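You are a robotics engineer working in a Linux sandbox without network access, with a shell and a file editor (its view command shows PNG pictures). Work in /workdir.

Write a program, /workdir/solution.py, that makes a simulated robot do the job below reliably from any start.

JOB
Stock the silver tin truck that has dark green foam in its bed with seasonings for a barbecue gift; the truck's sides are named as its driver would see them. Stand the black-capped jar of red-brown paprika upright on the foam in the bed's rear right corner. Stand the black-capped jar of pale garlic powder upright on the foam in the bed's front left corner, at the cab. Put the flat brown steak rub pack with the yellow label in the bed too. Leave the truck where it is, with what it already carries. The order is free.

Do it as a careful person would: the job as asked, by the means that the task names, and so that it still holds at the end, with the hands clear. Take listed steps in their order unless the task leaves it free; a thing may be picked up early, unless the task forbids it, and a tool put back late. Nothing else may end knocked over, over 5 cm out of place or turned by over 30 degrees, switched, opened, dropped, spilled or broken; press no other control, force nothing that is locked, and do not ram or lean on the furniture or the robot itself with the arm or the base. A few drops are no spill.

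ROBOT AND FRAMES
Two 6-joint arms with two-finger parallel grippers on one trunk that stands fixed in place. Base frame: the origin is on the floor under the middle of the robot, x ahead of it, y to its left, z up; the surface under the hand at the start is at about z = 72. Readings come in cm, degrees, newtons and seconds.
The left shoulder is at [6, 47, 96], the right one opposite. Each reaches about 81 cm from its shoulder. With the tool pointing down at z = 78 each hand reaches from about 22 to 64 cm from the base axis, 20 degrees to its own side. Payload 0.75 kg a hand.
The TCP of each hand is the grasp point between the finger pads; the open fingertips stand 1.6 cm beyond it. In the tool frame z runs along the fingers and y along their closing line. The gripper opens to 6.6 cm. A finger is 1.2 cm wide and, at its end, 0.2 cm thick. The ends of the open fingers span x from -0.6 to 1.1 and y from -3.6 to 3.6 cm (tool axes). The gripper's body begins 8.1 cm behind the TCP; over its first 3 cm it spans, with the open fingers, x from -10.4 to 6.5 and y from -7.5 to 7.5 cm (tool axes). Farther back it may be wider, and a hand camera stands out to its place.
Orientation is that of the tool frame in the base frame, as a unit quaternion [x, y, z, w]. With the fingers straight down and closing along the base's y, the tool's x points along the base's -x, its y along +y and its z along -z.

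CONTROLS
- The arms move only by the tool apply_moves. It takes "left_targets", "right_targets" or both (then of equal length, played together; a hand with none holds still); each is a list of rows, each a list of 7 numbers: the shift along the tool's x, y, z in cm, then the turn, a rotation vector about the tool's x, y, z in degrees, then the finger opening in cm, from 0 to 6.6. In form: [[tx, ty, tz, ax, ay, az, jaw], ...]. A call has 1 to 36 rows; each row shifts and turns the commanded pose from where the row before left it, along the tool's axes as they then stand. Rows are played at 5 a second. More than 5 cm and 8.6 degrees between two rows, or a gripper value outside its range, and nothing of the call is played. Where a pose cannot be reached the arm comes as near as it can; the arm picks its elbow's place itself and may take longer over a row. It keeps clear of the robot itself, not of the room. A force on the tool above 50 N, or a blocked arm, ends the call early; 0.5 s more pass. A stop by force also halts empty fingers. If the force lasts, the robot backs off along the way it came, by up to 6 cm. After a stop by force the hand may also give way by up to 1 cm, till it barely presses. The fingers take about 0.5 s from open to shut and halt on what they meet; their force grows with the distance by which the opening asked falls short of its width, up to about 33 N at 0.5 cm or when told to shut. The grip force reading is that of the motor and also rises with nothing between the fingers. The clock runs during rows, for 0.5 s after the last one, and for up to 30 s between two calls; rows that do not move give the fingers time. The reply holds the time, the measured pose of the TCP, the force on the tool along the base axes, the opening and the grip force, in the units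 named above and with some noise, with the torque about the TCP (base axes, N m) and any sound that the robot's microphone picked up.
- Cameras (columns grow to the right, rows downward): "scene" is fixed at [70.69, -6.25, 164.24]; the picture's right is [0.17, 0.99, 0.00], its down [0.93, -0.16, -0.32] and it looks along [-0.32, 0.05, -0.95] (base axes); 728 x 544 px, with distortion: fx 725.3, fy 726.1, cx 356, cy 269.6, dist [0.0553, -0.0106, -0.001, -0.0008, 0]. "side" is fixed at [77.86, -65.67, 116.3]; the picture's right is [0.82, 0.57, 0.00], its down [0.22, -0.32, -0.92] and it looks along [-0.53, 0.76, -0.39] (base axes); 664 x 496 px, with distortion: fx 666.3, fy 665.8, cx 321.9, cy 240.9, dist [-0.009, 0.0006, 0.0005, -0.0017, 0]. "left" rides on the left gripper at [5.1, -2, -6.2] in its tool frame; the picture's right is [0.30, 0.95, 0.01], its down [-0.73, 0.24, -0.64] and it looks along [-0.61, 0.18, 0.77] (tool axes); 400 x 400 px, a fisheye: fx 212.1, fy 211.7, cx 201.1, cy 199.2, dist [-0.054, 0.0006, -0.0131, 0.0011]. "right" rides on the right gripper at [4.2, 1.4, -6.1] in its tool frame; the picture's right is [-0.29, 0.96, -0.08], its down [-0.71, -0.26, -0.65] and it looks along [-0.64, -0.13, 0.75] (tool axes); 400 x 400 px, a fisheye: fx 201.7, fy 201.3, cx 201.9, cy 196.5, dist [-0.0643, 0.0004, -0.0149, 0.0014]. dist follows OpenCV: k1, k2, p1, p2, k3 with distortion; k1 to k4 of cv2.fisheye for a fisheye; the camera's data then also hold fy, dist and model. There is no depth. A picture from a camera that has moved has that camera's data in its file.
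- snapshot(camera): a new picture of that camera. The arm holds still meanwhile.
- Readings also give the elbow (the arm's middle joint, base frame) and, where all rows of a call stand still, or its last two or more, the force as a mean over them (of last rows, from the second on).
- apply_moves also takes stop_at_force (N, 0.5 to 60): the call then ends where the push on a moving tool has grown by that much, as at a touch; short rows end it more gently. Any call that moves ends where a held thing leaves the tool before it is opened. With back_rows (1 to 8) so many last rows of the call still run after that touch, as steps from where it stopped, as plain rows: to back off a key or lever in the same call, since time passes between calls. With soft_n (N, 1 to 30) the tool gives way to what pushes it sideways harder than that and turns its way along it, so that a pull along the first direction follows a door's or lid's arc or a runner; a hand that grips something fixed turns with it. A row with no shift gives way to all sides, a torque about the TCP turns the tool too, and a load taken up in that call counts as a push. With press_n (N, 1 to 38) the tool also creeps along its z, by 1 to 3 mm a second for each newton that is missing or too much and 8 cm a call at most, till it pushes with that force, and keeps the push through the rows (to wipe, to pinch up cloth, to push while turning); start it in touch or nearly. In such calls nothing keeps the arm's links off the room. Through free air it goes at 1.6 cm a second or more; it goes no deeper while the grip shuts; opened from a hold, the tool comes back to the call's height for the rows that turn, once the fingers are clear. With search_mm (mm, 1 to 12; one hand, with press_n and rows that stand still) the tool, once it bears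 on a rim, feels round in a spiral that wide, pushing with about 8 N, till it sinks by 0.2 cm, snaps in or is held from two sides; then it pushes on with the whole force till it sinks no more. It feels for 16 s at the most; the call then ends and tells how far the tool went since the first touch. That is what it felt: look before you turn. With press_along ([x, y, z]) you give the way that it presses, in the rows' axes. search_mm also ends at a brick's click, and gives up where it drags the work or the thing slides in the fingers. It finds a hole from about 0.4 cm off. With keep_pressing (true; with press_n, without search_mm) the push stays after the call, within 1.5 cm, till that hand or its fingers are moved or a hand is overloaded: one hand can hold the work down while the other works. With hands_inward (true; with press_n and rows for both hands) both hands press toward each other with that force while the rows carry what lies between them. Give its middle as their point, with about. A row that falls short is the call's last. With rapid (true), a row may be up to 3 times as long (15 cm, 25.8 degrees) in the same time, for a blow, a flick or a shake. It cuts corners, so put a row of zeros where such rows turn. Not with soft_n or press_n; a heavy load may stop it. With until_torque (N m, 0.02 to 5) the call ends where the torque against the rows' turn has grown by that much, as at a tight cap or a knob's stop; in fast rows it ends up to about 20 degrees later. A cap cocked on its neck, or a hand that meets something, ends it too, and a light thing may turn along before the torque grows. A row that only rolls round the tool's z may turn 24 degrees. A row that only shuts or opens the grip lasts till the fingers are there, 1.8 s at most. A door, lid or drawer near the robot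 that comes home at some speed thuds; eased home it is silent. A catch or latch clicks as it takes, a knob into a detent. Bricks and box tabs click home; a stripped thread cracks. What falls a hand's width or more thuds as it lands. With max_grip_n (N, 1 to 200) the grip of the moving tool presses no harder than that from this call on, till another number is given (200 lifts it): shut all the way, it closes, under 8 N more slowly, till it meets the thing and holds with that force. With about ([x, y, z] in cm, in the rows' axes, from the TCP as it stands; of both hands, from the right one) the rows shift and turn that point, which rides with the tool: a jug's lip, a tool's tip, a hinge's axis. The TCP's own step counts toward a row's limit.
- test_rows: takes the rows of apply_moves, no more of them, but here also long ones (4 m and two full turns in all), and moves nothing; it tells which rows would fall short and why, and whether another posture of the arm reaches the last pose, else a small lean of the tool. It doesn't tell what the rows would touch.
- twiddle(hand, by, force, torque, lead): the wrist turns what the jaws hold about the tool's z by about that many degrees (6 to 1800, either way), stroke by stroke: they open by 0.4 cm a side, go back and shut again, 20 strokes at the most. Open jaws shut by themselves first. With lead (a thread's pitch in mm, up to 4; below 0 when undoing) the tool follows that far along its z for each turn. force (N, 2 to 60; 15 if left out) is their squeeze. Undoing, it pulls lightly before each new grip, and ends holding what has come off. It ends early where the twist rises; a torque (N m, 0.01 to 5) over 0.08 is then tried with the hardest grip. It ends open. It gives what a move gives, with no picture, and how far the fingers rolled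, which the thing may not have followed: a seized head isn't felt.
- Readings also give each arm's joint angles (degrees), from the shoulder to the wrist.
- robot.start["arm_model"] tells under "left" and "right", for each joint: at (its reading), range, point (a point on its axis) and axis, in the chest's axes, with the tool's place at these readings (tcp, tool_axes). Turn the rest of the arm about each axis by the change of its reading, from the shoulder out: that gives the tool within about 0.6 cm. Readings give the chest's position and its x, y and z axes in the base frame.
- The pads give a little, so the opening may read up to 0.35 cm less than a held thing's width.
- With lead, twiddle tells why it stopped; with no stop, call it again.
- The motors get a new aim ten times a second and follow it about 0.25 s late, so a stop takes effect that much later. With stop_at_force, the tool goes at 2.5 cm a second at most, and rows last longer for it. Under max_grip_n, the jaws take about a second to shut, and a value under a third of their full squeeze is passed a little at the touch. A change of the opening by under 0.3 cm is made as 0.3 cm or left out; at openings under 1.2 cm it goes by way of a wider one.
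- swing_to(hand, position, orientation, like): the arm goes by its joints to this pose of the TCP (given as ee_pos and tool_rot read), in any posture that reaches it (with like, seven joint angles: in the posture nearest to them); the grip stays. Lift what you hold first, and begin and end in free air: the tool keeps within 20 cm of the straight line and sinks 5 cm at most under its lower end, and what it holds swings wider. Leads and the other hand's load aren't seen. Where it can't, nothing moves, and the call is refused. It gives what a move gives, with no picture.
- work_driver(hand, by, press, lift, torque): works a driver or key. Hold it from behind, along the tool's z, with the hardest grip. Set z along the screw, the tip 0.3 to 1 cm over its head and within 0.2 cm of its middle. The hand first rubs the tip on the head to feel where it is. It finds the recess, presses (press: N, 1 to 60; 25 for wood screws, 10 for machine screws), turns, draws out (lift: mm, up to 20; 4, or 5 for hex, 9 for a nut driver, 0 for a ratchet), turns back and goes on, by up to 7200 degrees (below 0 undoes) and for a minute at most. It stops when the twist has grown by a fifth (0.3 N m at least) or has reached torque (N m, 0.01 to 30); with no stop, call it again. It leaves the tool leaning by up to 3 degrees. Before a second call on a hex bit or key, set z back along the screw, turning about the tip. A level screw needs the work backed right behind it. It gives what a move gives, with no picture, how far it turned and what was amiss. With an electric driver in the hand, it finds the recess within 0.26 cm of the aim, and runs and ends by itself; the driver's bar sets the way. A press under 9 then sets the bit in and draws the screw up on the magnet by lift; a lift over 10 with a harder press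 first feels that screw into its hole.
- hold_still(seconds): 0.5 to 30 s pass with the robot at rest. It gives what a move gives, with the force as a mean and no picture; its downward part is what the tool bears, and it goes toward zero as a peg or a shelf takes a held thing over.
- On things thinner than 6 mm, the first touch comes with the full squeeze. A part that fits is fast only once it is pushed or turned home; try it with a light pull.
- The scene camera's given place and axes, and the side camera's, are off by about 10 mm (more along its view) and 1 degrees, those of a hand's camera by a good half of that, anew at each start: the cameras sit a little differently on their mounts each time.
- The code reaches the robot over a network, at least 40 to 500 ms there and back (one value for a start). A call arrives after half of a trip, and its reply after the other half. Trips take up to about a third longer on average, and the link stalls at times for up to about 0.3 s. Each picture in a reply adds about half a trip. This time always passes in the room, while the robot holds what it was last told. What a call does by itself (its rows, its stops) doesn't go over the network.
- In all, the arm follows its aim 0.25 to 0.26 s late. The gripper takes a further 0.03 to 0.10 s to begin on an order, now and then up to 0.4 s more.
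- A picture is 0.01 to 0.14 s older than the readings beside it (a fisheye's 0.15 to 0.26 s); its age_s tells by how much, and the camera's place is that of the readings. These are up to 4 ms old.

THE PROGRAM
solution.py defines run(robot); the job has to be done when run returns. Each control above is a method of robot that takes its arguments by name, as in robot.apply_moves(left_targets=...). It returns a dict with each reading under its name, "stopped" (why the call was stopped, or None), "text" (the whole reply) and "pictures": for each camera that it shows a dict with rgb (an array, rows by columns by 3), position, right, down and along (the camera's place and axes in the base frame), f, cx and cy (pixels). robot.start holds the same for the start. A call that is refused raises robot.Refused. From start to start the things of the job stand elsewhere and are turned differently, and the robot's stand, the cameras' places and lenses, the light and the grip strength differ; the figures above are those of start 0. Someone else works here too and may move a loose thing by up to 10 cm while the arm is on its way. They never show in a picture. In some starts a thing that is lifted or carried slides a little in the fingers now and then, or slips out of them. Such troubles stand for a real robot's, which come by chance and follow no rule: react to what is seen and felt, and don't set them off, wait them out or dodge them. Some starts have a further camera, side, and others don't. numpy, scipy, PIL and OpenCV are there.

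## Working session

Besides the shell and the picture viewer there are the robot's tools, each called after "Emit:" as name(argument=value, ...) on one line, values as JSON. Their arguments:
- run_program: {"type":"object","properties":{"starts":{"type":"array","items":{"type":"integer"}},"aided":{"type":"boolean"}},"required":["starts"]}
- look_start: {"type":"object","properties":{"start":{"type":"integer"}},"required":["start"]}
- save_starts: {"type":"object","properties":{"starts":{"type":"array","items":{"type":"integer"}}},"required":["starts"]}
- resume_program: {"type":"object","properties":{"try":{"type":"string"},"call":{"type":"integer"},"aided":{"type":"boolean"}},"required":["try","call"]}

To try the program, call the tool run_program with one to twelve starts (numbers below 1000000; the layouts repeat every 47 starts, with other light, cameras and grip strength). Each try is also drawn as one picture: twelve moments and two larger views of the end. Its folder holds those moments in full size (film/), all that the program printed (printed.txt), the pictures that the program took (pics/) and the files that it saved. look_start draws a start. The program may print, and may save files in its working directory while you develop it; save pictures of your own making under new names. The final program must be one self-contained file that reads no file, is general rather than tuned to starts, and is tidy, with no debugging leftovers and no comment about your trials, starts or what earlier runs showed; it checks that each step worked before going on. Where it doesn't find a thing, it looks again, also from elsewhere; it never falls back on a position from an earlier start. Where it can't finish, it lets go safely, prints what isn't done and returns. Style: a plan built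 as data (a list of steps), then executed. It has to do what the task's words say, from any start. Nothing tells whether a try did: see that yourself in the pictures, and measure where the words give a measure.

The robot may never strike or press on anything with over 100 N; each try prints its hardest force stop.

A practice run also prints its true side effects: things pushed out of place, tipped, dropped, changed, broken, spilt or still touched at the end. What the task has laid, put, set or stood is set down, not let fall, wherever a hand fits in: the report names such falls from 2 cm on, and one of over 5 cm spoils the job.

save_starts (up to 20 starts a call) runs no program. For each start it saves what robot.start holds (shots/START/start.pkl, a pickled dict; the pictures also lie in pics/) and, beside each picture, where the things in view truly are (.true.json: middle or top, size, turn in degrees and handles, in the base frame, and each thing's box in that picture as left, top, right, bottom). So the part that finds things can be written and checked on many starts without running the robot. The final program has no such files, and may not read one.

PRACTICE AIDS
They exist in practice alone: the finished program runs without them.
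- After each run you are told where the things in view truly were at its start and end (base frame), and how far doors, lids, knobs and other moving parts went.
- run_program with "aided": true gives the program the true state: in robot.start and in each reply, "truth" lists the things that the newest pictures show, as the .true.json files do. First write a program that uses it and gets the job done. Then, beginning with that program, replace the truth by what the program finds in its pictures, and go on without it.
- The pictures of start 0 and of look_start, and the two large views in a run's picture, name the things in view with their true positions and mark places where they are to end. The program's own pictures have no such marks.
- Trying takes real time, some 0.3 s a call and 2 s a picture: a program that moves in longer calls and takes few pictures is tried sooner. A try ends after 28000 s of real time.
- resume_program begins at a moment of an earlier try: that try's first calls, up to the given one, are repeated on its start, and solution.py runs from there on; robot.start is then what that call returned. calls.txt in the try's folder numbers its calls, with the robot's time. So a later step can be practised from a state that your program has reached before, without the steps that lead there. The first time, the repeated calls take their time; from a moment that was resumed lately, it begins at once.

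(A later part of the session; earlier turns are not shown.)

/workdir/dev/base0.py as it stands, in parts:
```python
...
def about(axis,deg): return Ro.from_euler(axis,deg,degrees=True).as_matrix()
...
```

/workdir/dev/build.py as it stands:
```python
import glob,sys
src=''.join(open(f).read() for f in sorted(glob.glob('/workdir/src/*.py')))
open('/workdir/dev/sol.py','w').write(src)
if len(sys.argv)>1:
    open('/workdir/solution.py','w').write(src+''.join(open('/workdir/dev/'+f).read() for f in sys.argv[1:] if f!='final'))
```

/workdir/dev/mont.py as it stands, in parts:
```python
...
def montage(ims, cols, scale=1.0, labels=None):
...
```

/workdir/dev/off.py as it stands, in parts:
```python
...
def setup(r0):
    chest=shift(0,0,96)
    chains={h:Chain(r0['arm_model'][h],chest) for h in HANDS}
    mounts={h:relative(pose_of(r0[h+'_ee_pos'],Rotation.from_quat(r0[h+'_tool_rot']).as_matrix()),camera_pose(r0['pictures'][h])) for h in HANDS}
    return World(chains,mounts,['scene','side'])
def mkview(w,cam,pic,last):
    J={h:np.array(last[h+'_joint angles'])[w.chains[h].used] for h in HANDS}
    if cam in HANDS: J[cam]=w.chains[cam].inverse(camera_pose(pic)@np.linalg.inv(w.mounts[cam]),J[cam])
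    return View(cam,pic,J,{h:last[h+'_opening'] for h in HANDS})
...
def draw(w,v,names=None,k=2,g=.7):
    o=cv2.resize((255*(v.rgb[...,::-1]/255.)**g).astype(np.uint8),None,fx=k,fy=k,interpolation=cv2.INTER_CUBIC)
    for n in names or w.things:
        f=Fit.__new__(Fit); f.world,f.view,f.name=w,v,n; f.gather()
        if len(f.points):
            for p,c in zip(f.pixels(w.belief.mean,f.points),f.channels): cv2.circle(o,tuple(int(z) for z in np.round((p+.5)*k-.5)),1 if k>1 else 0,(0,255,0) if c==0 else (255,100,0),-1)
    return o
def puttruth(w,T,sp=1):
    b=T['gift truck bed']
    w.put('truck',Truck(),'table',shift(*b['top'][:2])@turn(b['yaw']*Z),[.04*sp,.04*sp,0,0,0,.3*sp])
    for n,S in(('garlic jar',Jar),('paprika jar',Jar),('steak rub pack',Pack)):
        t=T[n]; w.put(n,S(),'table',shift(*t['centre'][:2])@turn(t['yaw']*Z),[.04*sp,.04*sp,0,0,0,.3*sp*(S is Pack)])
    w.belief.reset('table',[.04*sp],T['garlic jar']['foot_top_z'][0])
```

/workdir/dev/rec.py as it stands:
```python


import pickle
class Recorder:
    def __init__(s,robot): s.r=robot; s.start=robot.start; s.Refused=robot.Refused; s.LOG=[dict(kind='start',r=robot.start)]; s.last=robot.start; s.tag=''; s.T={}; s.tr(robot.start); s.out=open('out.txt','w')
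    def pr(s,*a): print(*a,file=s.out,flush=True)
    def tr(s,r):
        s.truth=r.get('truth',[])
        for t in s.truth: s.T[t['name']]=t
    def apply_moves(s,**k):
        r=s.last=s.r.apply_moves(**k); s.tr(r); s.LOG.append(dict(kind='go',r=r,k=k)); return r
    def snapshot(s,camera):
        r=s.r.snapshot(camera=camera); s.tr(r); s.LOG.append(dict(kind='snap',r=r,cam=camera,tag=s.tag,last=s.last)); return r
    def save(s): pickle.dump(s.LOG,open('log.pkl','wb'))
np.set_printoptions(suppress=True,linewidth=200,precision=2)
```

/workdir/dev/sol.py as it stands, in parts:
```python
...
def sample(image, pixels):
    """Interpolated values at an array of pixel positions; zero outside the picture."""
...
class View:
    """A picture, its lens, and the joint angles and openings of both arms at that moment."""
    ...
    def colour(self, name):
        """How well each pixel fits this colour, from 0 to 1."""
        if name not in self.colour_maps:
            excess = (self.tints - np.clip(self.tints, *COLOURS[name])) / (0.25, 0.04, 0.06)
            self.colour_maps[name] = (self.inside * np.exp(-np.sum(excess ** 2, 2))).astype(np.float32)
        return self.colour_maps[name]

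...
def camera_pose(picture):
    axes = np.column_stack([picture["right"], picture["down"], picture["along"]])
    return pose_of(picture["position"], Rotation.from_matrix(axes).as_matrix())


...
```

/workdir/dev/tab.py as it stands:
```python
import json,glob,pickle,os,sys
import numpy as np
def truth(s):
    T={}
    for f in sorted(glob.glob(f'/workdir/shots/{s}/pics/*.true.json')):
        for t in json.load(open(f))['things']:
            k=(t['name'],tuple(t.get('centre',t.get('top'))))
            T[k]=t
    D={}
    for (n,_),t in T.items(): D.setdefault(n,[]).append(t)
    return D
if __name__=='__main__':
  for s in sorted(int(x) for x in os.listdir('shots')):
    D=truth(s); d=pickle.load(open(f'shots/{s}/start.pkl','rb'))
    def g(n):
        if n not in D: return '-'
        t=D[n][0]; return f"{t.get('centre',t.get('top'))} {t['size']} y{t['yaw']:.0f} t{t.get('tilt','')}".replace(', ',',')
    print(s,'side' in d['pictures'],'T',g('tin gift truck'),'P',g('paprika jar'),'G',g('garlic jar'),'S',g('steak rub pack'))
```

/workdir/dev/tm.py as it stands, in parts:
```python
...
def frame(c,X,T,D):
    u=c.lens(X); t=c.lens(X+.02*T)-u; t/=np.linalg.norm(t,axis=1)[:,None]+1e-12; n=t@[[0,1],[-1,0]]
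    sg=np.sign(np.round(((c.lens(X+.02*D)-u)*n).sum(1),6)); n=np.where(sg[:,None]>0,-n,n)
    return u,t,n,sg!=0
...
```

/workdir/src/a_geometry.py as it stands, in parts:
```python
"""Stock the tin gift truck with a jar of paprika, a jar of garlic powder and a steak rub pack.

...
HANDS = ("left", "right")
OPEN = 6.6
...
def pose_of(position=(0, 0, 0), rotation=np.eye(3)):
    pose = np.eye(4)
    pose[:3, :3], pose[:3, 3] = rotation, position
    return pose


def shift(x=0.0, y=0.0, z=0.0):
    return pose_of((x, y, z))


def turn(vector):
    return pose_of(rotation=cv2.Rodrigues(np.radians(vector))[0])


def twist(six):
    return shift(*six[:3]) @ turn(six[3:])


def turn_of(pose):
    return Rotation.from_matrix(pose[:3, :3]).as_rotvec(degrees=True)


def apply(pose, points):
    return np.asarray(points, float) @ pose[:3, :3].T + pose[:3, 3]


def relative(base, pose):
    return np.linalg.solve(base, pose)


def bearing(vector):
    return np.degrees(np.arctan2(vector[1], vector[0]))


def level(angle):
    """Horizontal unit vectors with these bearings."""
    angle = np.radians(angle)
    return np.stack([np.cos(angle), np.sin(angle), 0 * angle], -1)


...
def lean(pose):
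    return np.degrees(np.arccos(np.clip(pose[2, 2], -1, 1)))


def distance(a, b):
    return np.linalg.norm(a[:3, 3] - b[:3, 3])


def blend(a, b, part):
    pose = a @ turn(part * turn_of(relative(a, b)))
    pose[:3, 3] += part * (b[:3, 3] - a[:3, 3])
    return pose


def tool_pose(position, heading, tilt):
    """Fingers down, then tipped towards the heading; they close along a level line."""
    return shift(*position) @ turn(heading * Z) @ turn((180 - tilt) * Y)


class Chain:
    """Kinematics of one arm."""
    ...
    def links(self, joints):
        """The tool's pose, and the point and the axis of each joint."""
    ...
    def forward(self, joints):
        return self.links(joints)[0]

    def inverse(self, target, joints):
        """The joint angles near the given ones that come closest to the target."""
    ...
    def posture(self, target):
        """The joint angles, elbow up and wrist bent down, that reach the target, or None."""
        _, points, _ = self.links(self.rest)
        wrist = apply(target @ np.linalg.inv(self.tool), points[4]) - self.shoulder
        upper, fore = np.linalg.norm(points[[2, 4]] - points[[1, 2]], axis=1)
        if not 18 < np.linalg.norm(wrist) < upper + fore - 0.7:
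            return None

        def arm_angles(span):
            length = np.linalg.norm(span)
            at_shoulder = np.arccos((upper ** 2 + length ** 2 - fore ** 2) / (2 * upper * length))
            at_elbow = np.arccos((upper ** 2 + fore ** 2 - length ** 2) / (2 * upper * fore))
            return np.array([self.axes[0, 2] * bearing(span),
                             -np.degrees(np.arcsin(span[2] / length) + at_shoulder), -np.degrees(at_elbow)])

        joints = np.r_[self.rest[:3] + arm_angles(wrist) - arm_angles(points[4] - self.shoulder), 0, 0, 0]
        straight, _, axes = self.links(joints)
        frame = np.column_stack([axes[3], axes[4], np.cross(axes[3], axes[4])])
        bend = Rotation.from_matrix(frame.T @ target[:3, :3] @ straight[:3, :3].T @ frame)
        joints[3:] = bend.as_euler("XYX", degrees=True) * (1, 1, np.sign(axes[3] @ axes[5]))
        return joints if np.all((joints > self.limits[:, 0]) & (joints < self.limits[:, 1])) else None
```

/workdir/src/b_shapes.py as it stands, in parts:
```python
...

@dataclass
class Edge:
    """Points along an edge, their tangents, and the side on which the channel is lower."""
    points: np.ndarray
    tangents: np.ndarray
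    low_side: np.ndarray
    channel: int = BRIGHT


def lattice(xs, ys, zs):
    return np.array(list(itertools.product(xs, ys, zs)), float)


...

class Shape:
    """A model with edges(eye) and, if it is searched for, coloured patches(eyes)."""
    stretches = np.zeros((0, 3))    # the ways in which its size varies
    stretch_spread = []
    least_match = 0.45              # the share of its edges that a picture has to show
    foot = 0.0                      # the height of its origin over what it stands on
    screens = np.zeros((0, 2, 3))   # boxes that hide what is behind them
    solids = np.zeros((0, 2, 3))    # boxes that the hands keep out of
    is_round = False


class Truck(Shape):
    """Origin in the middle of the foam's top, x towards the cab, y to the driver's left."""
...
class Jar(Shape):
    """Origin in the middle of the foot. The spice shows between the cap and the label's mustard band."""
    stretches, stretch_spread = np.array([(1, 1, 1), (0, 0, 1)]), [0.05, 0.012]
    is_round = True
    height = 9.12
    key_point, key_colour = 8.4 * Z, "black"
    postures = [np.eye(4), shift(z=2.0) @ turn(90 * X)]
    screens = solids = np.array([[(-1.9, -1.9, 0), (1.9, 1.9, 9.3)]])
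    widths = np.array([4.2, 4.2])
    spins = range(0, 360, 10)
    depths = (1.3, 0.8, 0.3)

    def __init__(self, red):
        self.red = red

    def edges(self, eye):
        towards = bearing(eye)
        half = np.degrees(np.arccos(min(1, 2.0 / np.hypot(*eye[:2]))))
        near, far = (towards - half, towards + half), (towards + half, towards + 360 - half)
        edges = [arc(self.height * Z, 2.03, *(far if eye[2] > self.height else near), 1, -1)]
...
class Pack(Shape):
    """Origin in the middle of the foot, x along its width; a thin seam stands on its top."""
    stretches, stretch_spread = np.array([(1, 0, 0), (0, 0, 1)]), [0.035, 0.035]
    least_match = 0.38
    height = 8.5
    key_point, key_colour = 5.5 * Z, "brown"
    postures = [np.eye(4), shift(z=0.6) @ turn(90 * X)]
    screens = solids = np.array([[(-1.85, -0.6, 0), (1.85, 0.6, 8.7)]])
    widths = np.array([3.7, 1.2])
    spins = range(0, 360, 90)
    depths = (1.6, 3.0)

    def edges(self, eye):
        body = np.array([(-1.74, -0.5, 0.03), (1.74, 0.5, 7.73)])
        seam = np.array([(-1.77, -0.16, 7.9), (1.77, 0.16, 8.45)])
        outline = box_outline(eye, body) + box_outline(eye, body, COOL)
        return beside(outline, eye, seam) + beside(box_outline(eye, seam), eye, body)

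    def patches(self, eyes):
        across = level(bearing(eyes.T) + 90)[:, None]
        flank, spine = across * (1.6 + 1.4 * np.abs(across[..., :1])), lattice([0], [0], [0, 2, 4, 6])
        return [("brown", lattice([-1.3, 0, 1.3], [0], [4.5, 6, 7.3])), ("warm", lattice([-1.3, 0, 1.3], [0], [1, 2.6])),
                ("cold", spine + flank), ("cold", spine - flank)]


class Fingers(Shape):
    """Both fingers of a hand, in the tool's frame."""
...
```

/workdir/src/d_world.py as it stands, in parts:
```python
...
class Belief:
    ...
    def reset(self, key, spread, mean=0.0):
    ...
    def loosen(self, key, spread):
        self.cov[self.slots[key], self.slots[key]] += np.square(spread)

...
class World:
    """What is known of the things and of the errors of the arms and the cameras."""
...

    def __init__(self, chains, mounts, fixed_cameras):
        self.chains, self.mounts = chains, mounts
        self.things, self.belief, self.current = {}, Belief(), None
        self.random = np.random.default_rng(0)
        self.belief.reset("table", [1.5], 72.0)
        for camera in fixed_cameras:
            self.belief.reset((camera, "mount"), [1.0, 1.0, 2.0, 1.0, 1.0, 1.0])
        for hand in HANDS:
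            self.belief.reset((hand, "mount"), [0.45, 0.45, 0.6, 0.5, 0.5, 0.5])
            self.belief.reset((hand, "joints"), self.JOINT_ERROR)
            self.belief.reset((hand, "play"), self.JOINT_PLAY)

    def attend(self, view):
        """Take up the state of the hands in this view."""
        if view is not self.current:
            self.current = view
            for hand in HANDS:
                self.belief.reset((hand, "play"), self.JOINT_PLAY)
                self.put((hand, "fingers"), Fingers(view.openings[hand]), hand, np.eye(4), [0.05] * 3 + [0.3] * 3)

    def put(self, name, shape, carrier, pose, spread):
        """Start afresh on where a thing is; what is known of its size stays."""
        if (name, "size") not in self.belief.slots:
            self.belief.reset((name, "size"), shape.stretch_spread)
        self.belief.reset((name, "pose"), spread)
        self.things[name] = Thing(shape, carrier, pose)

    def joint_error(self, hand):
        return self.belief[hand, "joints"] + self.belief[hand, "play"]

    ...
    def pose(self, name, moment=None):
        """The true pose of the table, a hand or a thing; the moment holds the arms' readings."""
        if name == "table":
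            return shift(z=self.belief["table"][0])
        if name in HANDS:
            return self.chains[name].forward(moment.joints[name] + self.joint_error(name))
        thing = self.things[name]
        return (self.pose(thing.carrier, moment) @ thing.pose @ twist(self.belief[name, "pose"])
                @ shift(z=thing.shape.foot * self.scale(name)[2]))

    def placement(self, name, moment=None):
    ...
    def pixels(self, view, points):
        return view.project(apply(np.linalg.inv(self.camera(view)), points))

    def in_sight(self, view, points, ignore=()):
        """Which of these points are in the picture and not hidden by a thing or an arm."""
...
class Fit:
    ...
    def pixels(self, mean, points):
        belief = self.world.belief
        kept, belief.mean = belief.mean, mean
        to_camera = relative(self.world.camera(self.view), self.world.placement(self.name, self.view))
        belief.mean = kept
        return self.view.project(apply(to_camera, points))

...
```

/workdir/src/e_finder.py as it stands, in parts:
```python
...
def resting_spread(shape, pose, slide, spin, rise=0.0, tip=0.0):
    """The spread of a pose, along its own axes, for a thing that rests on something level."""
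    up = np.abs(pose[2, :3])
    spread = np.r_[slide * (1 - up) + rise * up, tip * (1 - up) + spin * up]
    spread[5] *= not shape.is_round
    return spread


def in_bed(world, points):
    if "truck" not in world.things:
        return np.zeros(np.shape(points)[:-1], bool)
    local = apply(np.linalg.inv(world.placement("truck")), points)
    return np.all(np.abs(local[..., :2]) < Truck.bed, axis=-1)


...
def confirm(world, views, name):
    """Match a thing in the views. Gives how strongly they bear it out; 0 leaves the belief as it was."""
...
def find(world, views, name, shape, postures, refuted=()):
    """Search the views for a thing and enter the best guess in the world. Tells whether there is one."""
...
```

```bash
cd /workdir && python3 - <<'E'
s=open('src/a_geometry.py').read()
s=s.replace("upper + fore - 0.7","upper + fore - 0.3")
s+='''
    def glide(self, first, last, step):
        """Joint angles that take the tool along a straight line, starting and ending gently."""
        start, end = self.forward(first), self.forward(last)
        count = int(max(distance(start, end) / step, np.abs(last - first).max() / 5)) + 1
        path = []
        for part in (1 - np.cos(np.linspace(0, np.pi, count + 1)[1:])) / 2:
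            joints = first + part * (last - first)
            path.append(self.inverse(pose_of(blend(start, end, part)[:3, 3], self.forward(joints)[:3, :3]), joints))
        return np.array(path)
'''
open('src/a_geometry.py','w').write(s)
E
cat > src/f_rig.py <<'E'


# ---------------------------------------------------------------- the robot

class Setback(Exception):
    """Something has not worked."""


def rows_between(a, b, jaw):
    """Rows for apply_moves from one pose to another, none of them too long."""
    count = int(max(distance(a, b) / 4.8, np.linalg.norm(turn_of(relative(a, b))) / 8.3)) + 1
    poses = [blend(a, b, part) for part in np.linspace(0, 1, count + 1)]
    steps = [relative(before, after) for before, after in zip(poses, poses[1:])]
    return [[*step[:3, 3].tolist(), *turn_of(step).tolist(), jaw] for step in steps]


class Rig:
    """Moves the hands to true poses, allowing for the friction in the joints, and takes pictures."""
    DROOP = np.array([0, 1.0, 0.3, 0, 0, 0])    # how far each joint hangs below its command

    def __init__(self, robot):
        self.robot, start = robot, robot.start
        chest = pose_of(start["chest position"], np.transpose(start["chest axes"]))
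        self.chains = {hand: Chain(start["arm_model"][hand], chest) for hand in HANDS}
        self.jaws = dict.fromkeys(HANDS, OPEN)
        self.lead = {hand: np.zeros(6) for hand in HANDS}
        self.stickiness = {hand: np.ones(6) for hand in HANDS}
        self.read(start)
        self.mounts = {hand: relative(chain.forward(self.joints[hand]), camera_pose(start["pictures"][hand]))
                       for hand, chain in self.chains.items()}
        self.world = World(self.chains, self.mounts)

    def read(self, reply):
        self.joints, self.openings = {}, {}
        for hand, chain in self.chains.items():
            tool = pose_of(reply[f"{hand}_ee_pos"], Rotation.from_quat(reply[f"{hand}_tool_rot"]).as_matrix())
            self.joints[hand] = chain.inverse(tool, np.array(reply[f"{hand}_joint angles"])[chain.used])
            self.openings[hand] = reply[f"{hand}_opening"]

    def tool(self, hand):
        return self.world.pose(hand, self)

    def snapshot(self, camera):
        time.sleep(0.7)     # a picture is older than its readings, so the arm has to be at rest
        picture = self.robot.snapshot(camera=camera)["pictures"][camera]
        if camera in HANDS:
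            tool = camera_pose(picture) @ np.linalg.inv(self.mounts[camera])
            self.joints[camera] = self.chains[camera].inverse(tool, self.joints[camera])
        view = View(camera, picture, dict(self.joints), dict(self.openings))
        self.world.attend(view)
        return view

    def play(self, hand, rows, **options):
        self.world.forget_play()
        for first in range(0, len(rows), 36):
            try:
                reply = self.robot.apply_moves(**{f"{hand}_targets": rows[first:first + 36]}, **options)
            except self.robot.Refused as refusal:
                raise Setback(f"a move was refused ({refusal})") from None
            self.read(reply)
            if reply["stopped"]:
                self.lead[hand] = self.DROOP.copy()
                raise Setback(f"the {hand} arm was stopped ({reply['stopped']})")

    def friction(self, hand):
        """By how much each joint's command has to lead before the joint moves."""
        points = self.chains[hand].links(self.joints[hand])[1]
        stretch = np.linalg.norm((points[4] - points[1])[:2])
        return self.stickiness[hand] * (0.15, 0.45 + 0.013 * stretch, 0.4, 0.1, 0.16, 0.14)

    def follow(self, hand, path):
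        """Lead the joints along a path of readings."""
        chain, friction, lead = self.chains[hand], self.friction(hand), self.lead[hand]
        reached = turning_point = self.joints[hand]
        commands = [reached + lead]
        for joints in path:
            moves = np.abs(joints - reached) > 0.03
            way = np.sign(joints - reached)
            turning_point = np.where(moves & (way * lead < 0), reached, turning_point)
            lead = np.where(moves, way * np.maximum(friction, way * lead), lead)
            if len(commands) == 1:
                commands.append(reached + lead)
            reached = np.where(moves, joints, reached)
            commands.append(reached + lead)
        poses = [chain.forward(command - self.DROOP) for command in commands + commands[-1:]]
        self.play(hand, [row for a, b in zip(poses, poses[1:]) for row in rows_between(a, b, self.jaws[hand])])
        travel, lag = self.joints[hand] - turning_point, commands[-1] - self.joints[hand]
        self.lead[hand] = np.where(np.abs(travel) > 4, np.sign(travel) * friction, lag)

    def move(self, hand, target, step=2.5):
        """Take the hand along a straight line, by about this much in each row."""
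        chain, error = self.chains[hand], self.world.joint_error(hand)
        joints = chain.posture(target)
        if joints is None:
            raise Setback(f"a pose is out of the {hand} arm's reach")
        self.follow(hand, chain.glide(self.joints[hand] + error, joints, step) - error)

    def nudge(self, hand, point, offset):
        """Shift a point of the tool a little, and learn from the joints that have to turn back."""
        joints = self.joints[hand]
        tool, points, axes = self.chains[hand].links(joints)
        change = np.linalg.pinv(np.radians(np.cross(axes, apply(tool, point) - points)).T) @ offset
        turns_back = (change * self.lead[hand] < 0) & (np.abs(change) > 0.03)
        self.follow(hand, [joints + change])
        shortfall = np.sign(change) * (joints + change - self.joints[hand]) / self.friction(hand)
        self.stickiness[hand] = np.clip(self.stickiness[hand] + turns_back * np.clip(shortfall / 4, -0.1, 0.1), 0.5, 1.6)

    def settle(self, hand, target, point=np.zeros(3), tolerance=0.2, step=0.8):
        """Move, then nudge until this point of the tool is where the target puts it."""
        self.move(hand, target, step)
        for _ in range(8):
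            miss = apply(target, point) - apply(self.tool(hand), point)
            if np.linalg.norm(miss * (1, 1, 0.6)) < tolerance:
                break
            self.nudge(hand, point, miss)

    def set_jaws(self, hand, opening, rows=3, **options):
        self.jaws[hand] = float(opening)
        self.play(hand, [[0.0] * 6 + [self.jaws[hand]]] * rows, **options)
E
cat > src/g_planner.py <<'E'


# ---------------------------------------------------------------- planning

BASE_PLATE = np.array([[(-40, -70, 0), (19, 70, 84)]])
HAND_BALLS = np.array([(0, -5, -11, 3), (0, 0, -11, 3), (0, 5, -11, 3), (-7.5, 0, -11, 3),
                       (4, 0, -9.5, 2.5), (0, 0, -16, 4), (0, 0, -21, 4.5)])    # centres and radii


def gaps(world, points, ignore=None):
    """The distance of each point from the table, the robot's base plate and the things that stand about."""
    gap = points[..., 2] - world.belief["table"][0]
    obstacles = [(world.placement(name), thing.shape.solids) for name, thing in world.things.items()
                 if name != ignore and thing.carrier not in HANDS]
    for placement, boxes in obstacles + [(np.eye(4), BASE_PLATE)]:
        local = apply(np.linalg.inv(placement), points)[..., None, :]
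        outside = np.maximum(boxes[:, 0] - local, local - boxes[:, 1])
        signed = np.linalg.norm(np.maximum(outside, 0), axis=-1) + np.minimum(outside.max(-1), 0)
        gap = np.minimum(gap, signed.min(-1))
    return gap


def clearances(world, hand, tools, opening, ignore=None):
    """For each pose, the least gap round the hand and its load, and their least height over the table."""
    corners = [Fingers(opening).corners]
    if load := world.load(hand):
        low, high = world.things[load].shape.solids[0]
        corners.append(apply(world.hold(load), lattice(*np.linspace(low, high, 3).T)))
    balls = np.vstack([np.pad(np.vstack(corners), [(0, 0), (0, 1)]), HAND_BALLS, [*world.mounts[hand][:3, 3], 2]])
    centres = np.array([apply(tool, balls[:, :3]) for tool in tools])
    heights = centres[..., 2] - world.belief["table"][0]
    return (gaps(world, centres, ignore) - balls[:, 3]).min(1), (heights - balls[:, 3]).min(1)


def awkwardness(chain, tool):
    """A cost for the posture that reaches a pose; infinite if there is no sound one."""
    joints = chain.posture(tool)
    if joints is None:
        return np.inf
    _, shoulder, elbow, roll, bend, spin = joints
    room = np.array([shoulder / 10, (elbow - 35) / 22, (125 - abs(roll)) / 70,
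                     (bend - 14) / 16, (120 - bend) / 25, (168 - abs(spin)) / 70])
    return 3 * np.sum(np.maximum(1 - room, 0) ** 2) + abs(roll) / 300 if room.min() > 0 else np.inf


def cheapest(world, hand, tools, opening, ignore=None, extra=0.0, least_gap=0.15):
    """The cost and the index of the best of these poses."""
    gap = clearances(world, hand, tools, opening, ignore)[0] - least_gap
    costs = np.where(gap > 0, extra + 3 * np.maximum(1 - gap / 0.9, 0) ** 2, np.inf)
    best = np.inf, 0
    for index in np.argsort(costs):
        if costs[index] < best[0]:
            best = min(best, (costs[index] + awkwardness(world.chains[hand], tools[index]), index))
    return best


def vantage(world, hand, point, swing, tilt, reach):
    """A pose whose camera shows the point above the fingers, as near as may be to these wishes."""
    outward = bearing(point - world.chains[hand].shoulder)
    changes = lattice(range(-60, 61, 20), (-20, -10, 0, 10), (0, 3, 7, 12, 20))
    tools = []
    for heading, tipped, away in changes + (outward + swing, tilt, reach):
        eye = point - away * tool_pose(point, heading, tipped + 16)[:3, 2]
        tools.append(tool_pose(eye, heading, tipped) @ shift(*-world.mounts[hand][:3, 3]))
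    too_low = clearances(world, hand, tools, OPEN)[1] < 13
    extra = np.where(too_low, np.inf, np.abs(changes) @ (0.03, 0.05, 0.1))
    cost, index = cheapest(world, hand, tools, OPEN, extra=extra, least_gap=3.5)
    if cost == np.inf:
        raise Setback(f"the {hand} hand has no place to look from")
    return tools[index]


def raised(chain, tool, height):
    """The pose at another height, drawn towards the shoulder as far as the reach requires."""
    tool = shift(z=height - tool[2, 3]) @ tool
    inward = -level(bearing(apply(tool, -20 * Z) - chain.shoulder))
    for pull in np.arange(0, 20, 0.25):
        if chain.posture(shift(*pull * inward) @ tool) is not None:
            return shift(*pull * inward) @ tool
    raise Setback("the hand cannot be raised there")


def overpass(world, hand, start, target, opening):
    """The ends of the lowest level path between two poses that passes well over everything."""
    chain = world.chains[hand]
    for height in max(start[2, 3], target[2, 3]) + np.arange(0, 30, 1.5):
        ends = [raised(chain, tool, height) for tool in (start, target)]
        path = chain.glide(*map(chain.posture, ends), step=2)
        gap, headroom = clearances(world, hand, ends + [chain.forward(joints) for joints in path], opening)
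        if gap.min() > 1.8 and headroom.min() > 11:
            return ends
    raise Setback(f"the {hand} hand has no clear path")


@dataclass
class Grip:
    """A hand, its pose in the frame of the thing, and the thing's width between its fingers."""
    cost: float = np.inf
    hand: str = None
    pose: np.ndarray = None
    width: float = 0.0

    @property
    def opening(self):
        return min(OPEN, self.width + 2.6)


def best_grip(world, name, goals, reach_thing=True):
    """The best grip for taking the thing from where it is to one of these poses."""
    shape, scale, pose = world.things[name].shape, world.scale(name), world.pose(name)
    best = Grip()
    for hand, hold, tilt in itertools.product(HANDS, shape.holds, (25, 32, 18, 39, 10, 46, 55)):
        cost = hold.cost + ((tilt - 25) / 22) ** 2
        if cost > best.cost:
            continue
        grip = Grip(cost, hand, None, hold.width * scale[0])
        held = tool_pose((shape.height * scale[2] - hold.depth) * Z, 0, tilt) @ shift(-Fingers.middle, 0, -hold.retreat)
        poses = [turn(spin * Z) @ held for spin in hold.spins]
        grip.cost += cheapest(world, hand, [goal @ poses[0] for goal in goals], grip.width + 1, name)[0]
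        if reach_thing and grip.cost < best.cost:
            askew = 20 * np.abs([(pose @ other)[2, 1] for other in poses])
            cost, index = cheapest(world, hand, [pose @ other for other in poses], grip.opening, name, askew)
            grip.cost, grip.pose = grip.cost + cost, poses[index]
        best = min(best, grip, key=lambda candidate: candidate.cost)
    return best


def bare_spot(world, views, ignore):
    """A spot on the table, in easy reach of both hands, that the views show to be empty."""
    spots = lattice(range(28, 50), range(-24, 25), world.belief["table"])
    disc = np.vstack([radius * level(np.arange(0, 360, 30)) for radius in (1, 2.2, 3.4)])
    points = (spots[:, None] + disc).reshape(-1, 3)
    bare = np.max([sample(view.colour("bare"), world.pixels(view, points)) * world.in_sight(view, points)
                   for view in views], axis=0).reshape(len(spots), -1).mean(1)
    crowding = np.maximum(8 - gaps(world, spots + 8 * Z, ignore), 0)
    return spots[np.argmin(100 * (1 - bare) + crowding ** 2 + np.linalg.norm(spots[:, :2] - (31, 0), axis=1))]
E
cat > src/h_job.py <<'E'


# ---------------------------------------------------------------- the job

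@dataclass
class Step:
    """Stand a thing at a place in the truck's frame."""
    name: str
    shape: Shape
    place: tuple        # of its foot
    yaws: range         # how it may be turned there
    approach: list      # where the foot passes on its way there, relative to that place
    grip_force: float
    leeway: float       # how far from the place it may end
    most_lean: float


PLAN = [
    Step("garlic jar", Jar(red=False), (5.8, 2.65, -0.47), range(0, 360, 8),
         [(-2.4, -4.0, 4), (-2.0, -4.0, 1.2), (-0.15, -2.6, 0.95), (-0.1, -1.2, 0.9), (0, 0, 0.85)], 25, 2.0, 4),
    Step("paprika jar", Jar(red=True), (-5.25, -2.42, -0.3), range(0, 360, 8),
         [(0.4, 0.3, 4), (0, 0, 1)], 25, 2.0, 4),
    Step("steak rub pack", Pack(), (2.6, -2.2, 0), range(60, 121, 10),
         [(0, 0, 4), (0, 0, 0.9)], 10, 9.0, 180),
]
ATTEMPTS = 7
TRUCK_VIEWS = [(0, 20, 30), (-35, 30, 23), (0, 38, 23), (40, 30, 22), (10, 10, 23)]    # swing, tilt, reach
LOOKOUTS = [(38, 28), (38, -22), (33, 2), (30, -12), (50, -35), (50, 35), (28, -38), (28, 38), (55, 5), (55, -12)]


class Job:
    def __init__(self, robot):
        self.rig = Rig(robot)
        self.world = self.rig.world
        self.views = []     # pictures that show things where they now are
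        self.sure = set()   # things whose place is known

    # Moving and looking

    def travel(self, hand, target):
        """Up, across and down."""
        rig = self.rig
        for pose in overpass(self.world, hand, rig.tool(hand), target, rig.openings[hand]) + [target]:
            if not np.allclose(relative(pose, rig.tool(hand)), np.eye(4), atol=[0.05, 0.05, 0.05, 1]):
                rig.move(hand, pose, 1.6 if self.world.load(hand) else 2.5)

    def park(self, *hands):
        for hand in hands:
            side = 1 if hand == "left" else -1
            target = tool_pose((40, 46 * side, 102), -50 * side, 12)
            if distance(self.rig.tool(hand), target) > 7:
                self.travel(hand, target)

    def go(self, hand, target):
        self.park(*(other for other in HANDS if other != hand))
        self.travel(hand, target)

    def look_at(self, point, swing, tilt, reach, hand=None):
        hand = hand or HANDS[int(point[1] < 0)]
        self.go(hand, vantage(self.world, hand, np.array(point), swing, tilt, reach))
        self.views.append(self.rig.snapshot(hand))
        return self.views[-1]

    def look_afresh(self):
        self.park(*HANDS)
        self.views = [self.rig.snapshot(camera) for camera in ("scene", *HANDS)]

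    def look_further(self, count):
        x, y = LOOKOUTS[count % len(LOOKOUTS)]
        self.look_at((x, y, self.world.belief["table"][0] + 4), -30 * np.sign(y), 20, 30)

    # Finding things

    def survey(self):
        """Find the truck, and calibrate both arms and all cameras on it."""
        world = self.world
        self.look_afresh()
        before, refuted = copy.deepcopy(world.belief), []
        for count in range(len(LOOKOUTS)):
            if find(world, self.views[-1:] if count else self.views[:1], "truck", Truck(), Truck.postures, refuted):
                if all(self.calibrate(hand) for hand in HANDS):
                    return
                world.belief = copy.deepcopy(before)
                del world.things["truck"]
            self.look_further(-1 - count)
        raise Setback("the truck was not found")

    def calibrate(self, hand):
        middle = apply(self.world.pose("truck"), (2, 0, 1))
        return self.world.calibrate([self.look_at(middle, *wishes, hand) for wishes in TRUCK_VIEWS]) > 0.5

    def follow_truck(self, view):
        """Check that the truck is where it was, or nearly."""
        return self.track([view], "truck", [(0.03, 0.1), (0.5, 2), (2, 6)])

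    def track(self, views, name, doubts):
        """Confirm a thing, allowing for more and more of a shift and a turn. Tells whether it is there."""
        world, thing = self.world, self.world.things[name]
        before, outcomes = world.belief, []
        for doubt in doubts:
            world.belief = copy.deepcopy(before)
            world.belief.loosen((name, "pose"), resting_spread(thing.shape, world.pose(name, self.rig), *doubt))
            outcomes.append((confirm(world, views, name) * 0.88 ** len(outcomes), world.belief))
        support, belief = max(outcomes, key=lambda outcome: outcome[0])
        world.belief = belief if support else before
        return support

    def inspect(self, name, hand=None, rise=0.0, tip=0.0):
        """Look closely from two sides at where a thing should be. Tells whether it is there."""
        middle = apply(self.world.pose(name), 5 * Z)
        views = [self.look_at(middle, swing, 30, 19, hand) for swing in (35, -35)]
        return self.track(views, name, [(0.3, 6, rise, tip), (1, 20, 2 * rise, 3 * tip)]) > 0.5

    def locate(self, step):
        """Find a thing in the pictures at hand, or else in more and more new ones."""
        world, name = self.world, step.name
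        refuted = [world.pose(other) for other in self.sure]
        if name in world.things:
            last_seen = world.pose(name, self.rig)[:2, 3]
            del world.things[name]
            self.look_afresh()
            for swing in (30, -30):
                self.look_at((*last_seen, world.belief["table"][0] + 4), swing, 20, 30)
        for count in range(len(LOOKOUTS)):
            if find(world, self.views, name, step.shape, step.shape.postures, refuted):
                guess = world.pose(name)
                if self.inspect(name):
                    self.sure.add(name)
                    return
                refuted += [guess] * (count % 2)
                del world.things[name]
            self.look_further(count + 3)
        raise Setback(f"the {name} was not found")

    # Handling things

    def pick(self, step, grip):
        world, rig, name, hand = self.world, self.rig, step.name, grip.hand
        above = world.pose(name) @ grip.pose
        self.go(hand, raised(rig.chains[hand], above, above[2, 3] + 8))
        rig.set_jaws(hand, grip.opening)
        for rise in (4.5, 0, 0):
            if not self.track([rig.snapshot(hand)], name, [(0.1, 1), (0.8, 10)]):
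                raise Setback(f"the {name} is no longer where it was")
            rig.settle(hand, shift(z=rise) @ world.pose(name) @ grip.pose)
        hold = relative(rig.tool(hand), world.pose(name))
        rig.set_jaws(hand, 0, rows=6, max_grip_n=step.grip_force)
        if abs(rig.openings[hand] - grip.width) > 0.7:
            raise Setback(f"the fingers missed the {name}")
        world.put(name, step.shape, hand, hold, np.zeros(6))
        self.follow_load(hand)

    def follow_load(self, hand):
        """Check that the hand still holds its load, and measure how."""
        name, view = self.world.load(hand), self.rig.snapshot(hand)
        self.track([view], name, [(0.15, 1, 0.1, 1), (0.6, 3, 0.7, 8)])
        return view

    def put_down(self, hand, carrier, place, yaws, approach):
        world, rig, name = self.world, self.rig, self.world.load(hand)

        def tool_for(offset, yaw):
            return world.pose(carrier) @ shift(*np.add(place, offset)) @ turn(yaw * Z) @ np.linalg.inv(world.hold(name))

        def best_yaw():
            tools = [tool_for(0, yaw) for yaw in yaws]
            cost, index = cheapest(world, hand, tools, rig.openings[hand] + 1, least_gap=-0.1)
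            if cost == np.inf:
                raise Setback(f"the {name} cannot be stood there with this grip")
            return yaws[index]

        yaw = best_yaw()
        self.go(hand, tool_for(approach[0], yaw))
        for offset in approach[1:] + approach[-1:]:
            view = self.follow_load(hand)
            if carrier == "truck":
                self.follow_truck(view)
            rig.settle(hand, tool_for(offset, yaw), world.hold(name)[:3, 3], 0.12 if offset == approach[-1] else 0.25, 0.5)
        rig.move(hand, tool_for(-0.4 * Z, yaw), 0.25)
        self.let_go(hand)

    def let_go(self, hand):
        world, rig, name = self.world, self.rig, self.world.load(hand)
        pose = relative(world.pose("table"), world.pose(name, rig))
        world.put(name, world.things[name].shape, "table", shift(*pose[:3, 3]) @ turn(bearing(pose[:, 0]) * Z), np.zeros(6))
        rig.set_jaws(hand, rig.openings[hand] + 1.6)
        rig.move(hand, rig.tool(hand) @ shift(z=-4.5), 0.6)
        rig.set_jaws(hand, OPEN, rows=1)
        if not self.inspect(name, hand, 0.3, 3):
            raise Setback(f"the {name} did not stay where it was put")

    def stock(self, step):
        """Take a thing to its place, or else to where the hand that reaches that place can take it."""
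        world, name = self.world, step.name
        place = step.place * world.scale("truck")
        yaws = [*step.yaws, *(yaw + 180 for yaw in step.yaws if not step.shape.is_round)]
        goals = [world.pose("truck") @ shift(*place) @ turn(yaw * Z) for yaw in yaws]
        grip = best_grip(world, name, goals)
        if grip.cost < best_grip(world, name, goals, reach_thing=False).cost + 3.5:
            self.pick(step, grip)
            self.put_down(grip.hand, "truck", place, yaws, step.approach)
        else:
            spot, yaws = bare_spot(world, self.views, name), range(0, 360, 15)
            grip = best_grip(world, name, [shift(*spot) @ turn(yaw * Z) for yaw in yaws])
            if grip.cost == np.inf:
                raise Setback(f"no hand can take the {name}")
            self.pick(step, grip)
            self.put_down(grip.hand, "table", spot * (1, 1, 0), yaws, [(0, 0, 4), (0, 0, 0.9)])

    def is_done(self, step):
        if step.name not in self.sure:
            return False
        pose = self.world.pose(step.name)
        miss = relative(self.world.placement("truck"), pose)[:3, 3] - step.place
        return in_bed(self.world, apply(pose, 4 * Z)) and np.linalg.norm(miss) < step.leeway and lean(pose) < step.most_lean

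    def execute(self, plan):
        self.survey()
        for count in range(3):
            self.look_further(count)
        for step in plan[::-1]:
            self.locate(step)
        for step in plan:
            for _ in range(2):
                if not self.is_done(step):
                    self.stock(step)
        self.park(*HANDS)


def run(robot):
    Job(robot).execute(PLAN)
E
python3 - <<'E'
s=open('src/b_shapes.py').read()
s=s.replace('''    widths = np.array([4.2, 4.2])
    spins = range(0, 360, 10)
    depths = (1.3, 0.8, 0.3)
''','''    holds = [Hold(range(0, 360, 10), 4.2, depth, 0, cost) for depth, cost in ((1.1, 0), (0.5, 0.8), (-0.1, 2))]
''')
s=s.replace('''    widths = np.array([3.7, 1.2])
    spins = range(0, 360, 90)
    depths = (1.6, 3.0)
''','''    holds = [Hold((0, 180), 1.2, 1.8, 0, 0), Hold((90, 270), 3.7, 1.8, 0, 1.5), Hold((90, 270), 3.7, 3, 1.5, 3)]
''')
s=s.replace('''class Shape:''','''@dataclass
class Hold:
    """A way to take a thing near its top."""
    spins: tuple    # the hand's headings in the thing's frame
    width: float
    depth: float    # of the grasp point below the top
    retreat: float  # of the hand from that point
    cost: float


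class Shape:''')
open('src/b_shapes.py','w').write(s)
s=open('src/d_world.py').read()
s=s.replace("def __init__(self, chains, mounts, fixed_cameras):","def __init__(self, chains, mounts):")
s=s.replace('''        for camera in fixed_cameras:
            self.belief.reset((camera, "mount"), [1.0, 1.0, 2.0, 1.0, 1.0, 1.0])
''','''        self.belief.reset(("scene", "mount"), [1.2, 1.2, 2.0, 1.2, 1.2, 1.0])
''')
s=s.replace('''    def attend(self, view):
        """Take up the state of the hands in this view."""
        if view is not self.current:
            self.current = view
            for hand in HANDS:
                self.belief.reset((hand, "play"), self.JOINT_PLAY)
''','''    def forget_play(self):
        """The play in the joints is new after every move."""
        self.current = None
        for hand in HANDS:
            self.belief.reset((hand, "play"), self.JOINT_PLAY)

    def attend(self, view):
        """Take up the state of the hands in this view."""
        if view is not self.current:
            self.forget_play()
            self.current = view
            for hand in HANDS:
''')
s=s.replace('''            self.belief.reset((hand, "joints"), self.JOINT_ERROR)
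            self.belief.reset((hand, "play"), self.JOINT_PLAY)
''','''            self.belief.reset((hand, "joints"), self.JOINT_ERROR)
        self.forget_play()
''')
s=s.replace('''        return (self.pose(thing.carrier, moment) @ thing.pose @ twist(self.belief[name, "pose"])
                @ shift(z=thing.shape.foot * self.scale(name)[2]))
''','''        return self.pose(thing.carrier, moment) @ self.hold(name) @ shift(z=thing.shape.foot * self.scale(name)[2])

    def hold(self, name):
        """A thing's pose relative to its carrier."""
        return self.things[name].pose @ twist(self.belief[name, "pose"])

    def load(self, hand):
        """The name of what this hand holds, if anything."""
        held = [name for name, thing in self.things.items() if thing.carrier == hand and name != (hand, "fingers")]
        return held[0] if held else None
''')
open('src/d_world.py','w').write(s)
s=open('src/g_planner.py').read()
s=s.replace("    if load := world.load(hand):\n","    if (load := world.load(hand)) not in (None, ignore):\n")
open('src/g_planner.py','w').write(s)
s=open('src/h_job.py').read()
s=s.replace("rig.openings[hand] + 1, least_gap=-0.1)","rig.openings[hand] + 1, name, least_gap=-0.1)")
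open('src/h_job.py','w').write(s)
s=open('src/e_finder.py').read()
s=s.replace("raised","footing")
open('src/e_finder.py','w').write(s)
s=open('dev/off.py').read()
s=s.replace("World(chains,mounts,['scene','side'])","World(chains,mounts)")
open('dev/off.py','w').write(s)
E
python3 - <<'E'
import pickle
L=pickle.load(open('/workdir/runs/006_start8/log.pkl','rb'))
seen=set()
for e in L[::-1]:
    for t in e['r'].get('truth',[]):
        k=(t['name'],tuple(t))
        if k not in seen: seen.add(k); print({a:b for a,b in t.items() if a!='box'})
E
```

```text
{'name': 'paprika jar', 'centre': [47.1, -22.1, 76.9], 'size': [3.9, 3.9, 8.5], 'yaw': 79.0, 'tilt': 0, 'foot_top_z': [72.6, 81.2]}
{'name': "truck bed's rear right corner", 'top': [43.5, 12.4, 77.0], 'size': [5.6, 5.6], 'yaw': -85.0}
{'name': 'garlic jar', 'centre': [41.5, 23.1, 77.2], 'size': [4.1, 4.1, 9.1], 'yaw': -27.0, 'tilt': 0, 'foot_top_z': [72.6, 81.8]}
{'name': "truck bed's front left corner", 'top': [49.8, 1.7, 76.8], 'size': [4.6, 4.6], 'yaw': -85.0}
{'name': 'steak rub pack', 'centre': [22.2, -16.9, 77.3], 'size': [3.7, 1.2, 9.3], 'yaw': -63.0, 'tilt': 0, 'foot_top_z': [72.6, 81.9]}
{'name': 'gift truck bed', 'top': [46.5, 7.3, 77.3], 'size': [15.9, 10.3], 'yaw': -85.0}
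{'name': 'jar cap', 'centre': [41.5, 23.1, 81.2], 'size': [4.3, 4.3, 2.0], 'yaw': -27.0, 'tilt': 0, 'foot_top_z': [80.2, 82.2]}
{'name': 'mint candy bar', 'centre': [43.9, -39.9, 73.2], 'size': [7.3, 3.0, 1.2], 'yaw': -98.0, 'tilt': 0, 'foot_top_z': [72.6, 73.8]}
{'name': 'wooden heart', 'centre': [40.2, -50.1, 72.9], 'size': [4.8, 4.1, 0.6], 'yaw': -110.0, 'tilt': 0, 'foot_top_z': [72.6, 73.2]}
{'name': 'paper shred tuft', 'centre': [48.6, -32.7, 73.6], 'corners': [[50.4, -34.4, 73.4], [49.2, -30.2, 73.3], [46.8, -30.8, 73.2], [48.0, -35.1, 73.1]], 'top_z': 75.0}
{'name': 'stick-on gift bow', 'centre': [52.5, 49.4, 73.7], 'size': [6.8, 6.8, 2.0], 'yaw': -104.0, 'tilt': 0, 'foot_top_z': [72.6, 74.7]}
{'name': 'gift truck rear right wheel', 'centre': [39.4, 11.1, 75.2], 'moves': 'turns', 'axis': [1.0, 0.09, 0.0], 'pivot': [40.4, 11.2, 75.2], 'now': 0.0, 'shut_open': [0.0, 360.0]}
{'name': 'box lid', 'centre': [63.0, 60.9, 81.5], 'size': [12.7, 12.7, 4.8], 'yaw': -79.0, 'tilt': 0, 'foot_top_z': [79.1, 83.9]}
{'name': 'lemon candy bar', 'centre': [49.9, 10.4, 79.9], 'size': [8.2, 2.7, 1.3], 'yaw': 6.0, 'tilt': 90, 'foot_top_z': [75.7, 84.0]}
{'name': 'gift truck front right wheel', 'centre': [41.2, -8.3, 75.2], 'moves': 'turns', 'axis': [1.0, 0.09, 0.0], 'pivot': [42.2, -8.2, 75.2], 'now': 0.0, 'shut_open': [0.0, 360.0]}
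{'name': 'tin gift truck', 'centre': [47.0, 1.9, 79.1], 'size': [27.7, 16.1, 10.6], 'yaw': -85.0, 'tilt': 0, 'foot_top_z': [73.8, 84.4]}
{'name': 'gift truck front left wheel', 'centre': [54.6, -7.0, 75.2], 'moves': 'turns', 'axis': [1.0, 0.09, 0.0], 'pivot': [53.6, -7.1, 75.2], 'now': 0.0, 'shut_open': [0.0, 360.0]}
{'name': 'paper shred scrap', 'centre': [58.2, 1.4, 72.7], 'corners': [[59.1, 3.9, 72.7], [58.9, 4.0, 72.7], [57.3, -1.1, 72.7], [57.5, -1.1, 72.7]], 'top_z': 72.8, 'own_corners': [[58.9, 4.0, 72.7], [57.3, -1.1, 72.7], [57.5, -1.1, 72.7], [59.1, 3.9, 72.7]], 'lies_open': 1.0}
{'name': 'cocoa candy bar', 'centre': [50.1, 8.6, 79.9], 'size': [8.2, 2.7, 1.3], 'yaw': 18.0, 'tilt': 90, 'foot_top_z': [75.7, 84.0]}
{'name': 'floral foam block', 'centre': [46.5, 7.3, 75.8], 'size': [16.3, 10.6, 3.0], 'yaw': -85.0, 'tilt': 0, 'foot_top_z': [74.3, 77.3]}
{'name': 'ribbon end', 'centre': [81.4, -24.3, 75.9], 'corners': [[83.8, -23.5, 73.3], [83.8, -23.5, 73.3], [79.3, -25.7, 78.5], [79.3, -25.7, 78.5]], 'top_z': 78.7, 'own_corners': [[83.8, -23.5, 73.3], [79.7, -25.8, 73.1], [79.3, -25.7, 78.5], [83.4, -23.4, 78.7]], 'lies_open': 0.12}
{'name': 'ribbon spool', 'centre': [83.8, -26.2, 76.5], 'size': [9.8, 9.8, 7.1], 'yaw': -95.0, 'tilt': 4, 'foot_top_z': [72.6, 80.4]}
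{'name': 'cherry candy bar', 'centre': [53.8, -43.9, 73.2], 'size': [7.3, 3.0, 1.2], 'yaw': -127.0, 'tilt': 0, 'foot_top_z': [72.6, 73.8]}
{'name': 'gift truck rear left wheel', 'centre': [52.8, 12.4, 75.2], 'moves': 'turns', 'axis': [1.0, 0.09, 0.0], 'pivot': [51.8, 12.3, 75.2], 'now': 0.0, 'shut_open': [0.0, 360.0]}
{'name': 'nougat multipack', 'centre': [67.5, 26.8, 73.5], 'size': [22.8, 6.1, 1.6], 'yaw': -6.0, 'tilt': 0, 'foot_top_z': [72.6, 74.3]}
{'name': 'hot glue stick', 'centre': [53.7, -56.8, 78.2], 'size': [0.7, 0.7, 9.7], 'yaw': 164.0, 'tilt': 14, 'foot_top_z': [73.4, 83.0]}
```

```bash
cd /workdir && cat > dev/hook.py <<'E'
import traceback
_run=run
def run(robot):
    R=Recorder(robot); G=globals(); S=dict(job=None,n=0,depth=0,snap=0,infind=0)
    def pr(*a): R.pr(f"{len(R.LOG)-1:3d} {R.last['time_s']:4.0f}",' '*S['depth']+' '.join(f'{x:.2f}' if isinstance(x,float) else str(x) for x in a))
    G['pr']=pr
    def tru(n):
        T=R.T; w=S['job'].world
        if n not in w.things or 'truck' not in w.things or n=='truck': return ''
        P=relative(w.pose('truck'),w.pose(n,S['job'].rig)); o=f' est{P[:3,3]} ln{np.degrees(P[:2,2]).round(1)}'
        if n in T and 'gift truck bed' in T:
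            b=T['gift truck bed']; t=T[n]; c=apply(np.linalg.inv(shift(*b['top'])@turn(b['yaw']*Z)),t['centre'])
            o+=f" err{apply(P,t['size'][2]/2*Z)-c} tilt{t['tilt']} low{t['foot_top_z'][0]-b['top'][2]:.1f}"+('' if t in R.truth else ' (old)')
        return o
    G['tru']=tru
    def hook(o,n,pre=None,post=None):
        f=G[n] if o is None else getattr(o,n)
        def g(*a,**k):
            if pre: pre(*a,**k)
            r=f(*a,**k)
            if post: post(r,*a,**k)
            return r
        G.__setitem__(n,g) if o is None else setattr(o,n,g)
    hook(Job,'__init__',post=lambda r,j,*a:S.update(job=j))
    for n in('survey','locate','pick','put_down','let_go','stock','inspect','recover','seat','review'):
        if hasattr(Job,n): hook(Job,n,pre=lambda j,*a,n=n,**k:pr('>',n,*[getattr(x,'name',x) for x in a[:2] if isinstance(x,(str,Step))],*[tru(j.world.load(h)) for h in HANDS]))
    hook(Setback,'__init__',pre=lambda s,*a:pr('!!',*a))
    hook(World,'calibrate',post=lambda r,w,v:pr('cal',v[0].camera,w.fq,np.array(w.oq)))
    hook(None,'find',pre=lambda *a:S.update(infind=1),post=lambda r,w,v,n,*a:(S.update(infind=0),pr('find',n,np.array(w.sup),tru(n))))
    def conf(r,w,v,n):
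        if not S['infind']: S.setdefault('notes',[]).append('/'.join(f'{x:.2f}'.lstrip('0') for x in w.note)+(f' r{w.red:.2f}' if w.red else ''))
    hook(None,'confirm',post=conf)
    def trk(r,j,v,n,*a,**k):
        pr('trk',n[:3],float(r),'|'.join(S.pop('notes',[])),tru(n)); R.LOG[-1]['world']=copy.deepcopy((j.world.belief,j.world.things))
    hook(Job,'track',post=trk)
    hook(None,'best_grip',post=lambda r,w,n,g,**k:pr('grip',n[:3],k,float(r.cost),r.hand,*([round(180-lean(r.pose)),r.pose[2,3],r.width] if r.pose is not None else [])))
    hook(Rig,'nudge',pre=lambda g,h,p,o:S.setdefault('miss',[]).append(o))
    def stl(r,g,h,t,point=np.zeros(3),*a,**k): pr('settle',*[(10*m).round(1) for m in S.pop('miss',[])+[apply(t,point)-apply(g.tool(h),point)]])
    hook(Rig,'settle',post=stl)
    try: _run(R)
    except Exception: R.pr(traceback.format_exc()[-900:]); print('CRASH')
    finally:
        for st in PLAN: pr('end',st.name[:3],tru(st.name))
        R.save()
E
cat > dev/rp.py <<'E'
"""show snapshots with overlay: rp.py RUN call call ..."""
from off import *
import sol,types
class U(pickle.Unpickler):
    def find_class(s,m,n): return getattr(sol,n) if hasattr(sol,n) and not m.startswith('numpy') else super().find_class(m,n)
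def loadlog(run): return U(open(f'/workdir/runs/{run}/log.pkl','rb')).load()
def at(L,i):
    w=setup(L[0]['r']); e=L[i]; v=mkview(w,e['cam'],e['r']['pictures'][e['cam']],e['last'])
    for j in list(range(i,min(i+4,len(L))))+list(range(i,0,-1)):
        if 'world' in L[j]: w.belief,w.things=copy.deepcopy(L[j]['world']); break
    if j==i: w.current=v
    w.attend(v); return w,v
if __name__=='__main__':
    ims=[];lab=[]
    for a in sys.argv[1:]:
        if '_' in a: L=loadlog(a); r=a; continue
        w,v=at(L,int(a)); o=draw(w,v,k=2); ims.append(o[:520,40:760] if v.fisheye else cv2.resize(o,(696,520),interpolation=cv2.INTER_AREA)); lab.append(r+' '+a)
    cv2.imwrite('/workdir/view/a.png',montage(ims,min(3,len(ims)),.8 if len(ims)>2 else 1,lab))
E
python3 dev/build.py rec.py hook.py && python3 -c "import ast;ast.parse(open('solution.py').read())"
```

```text
(no output)
```

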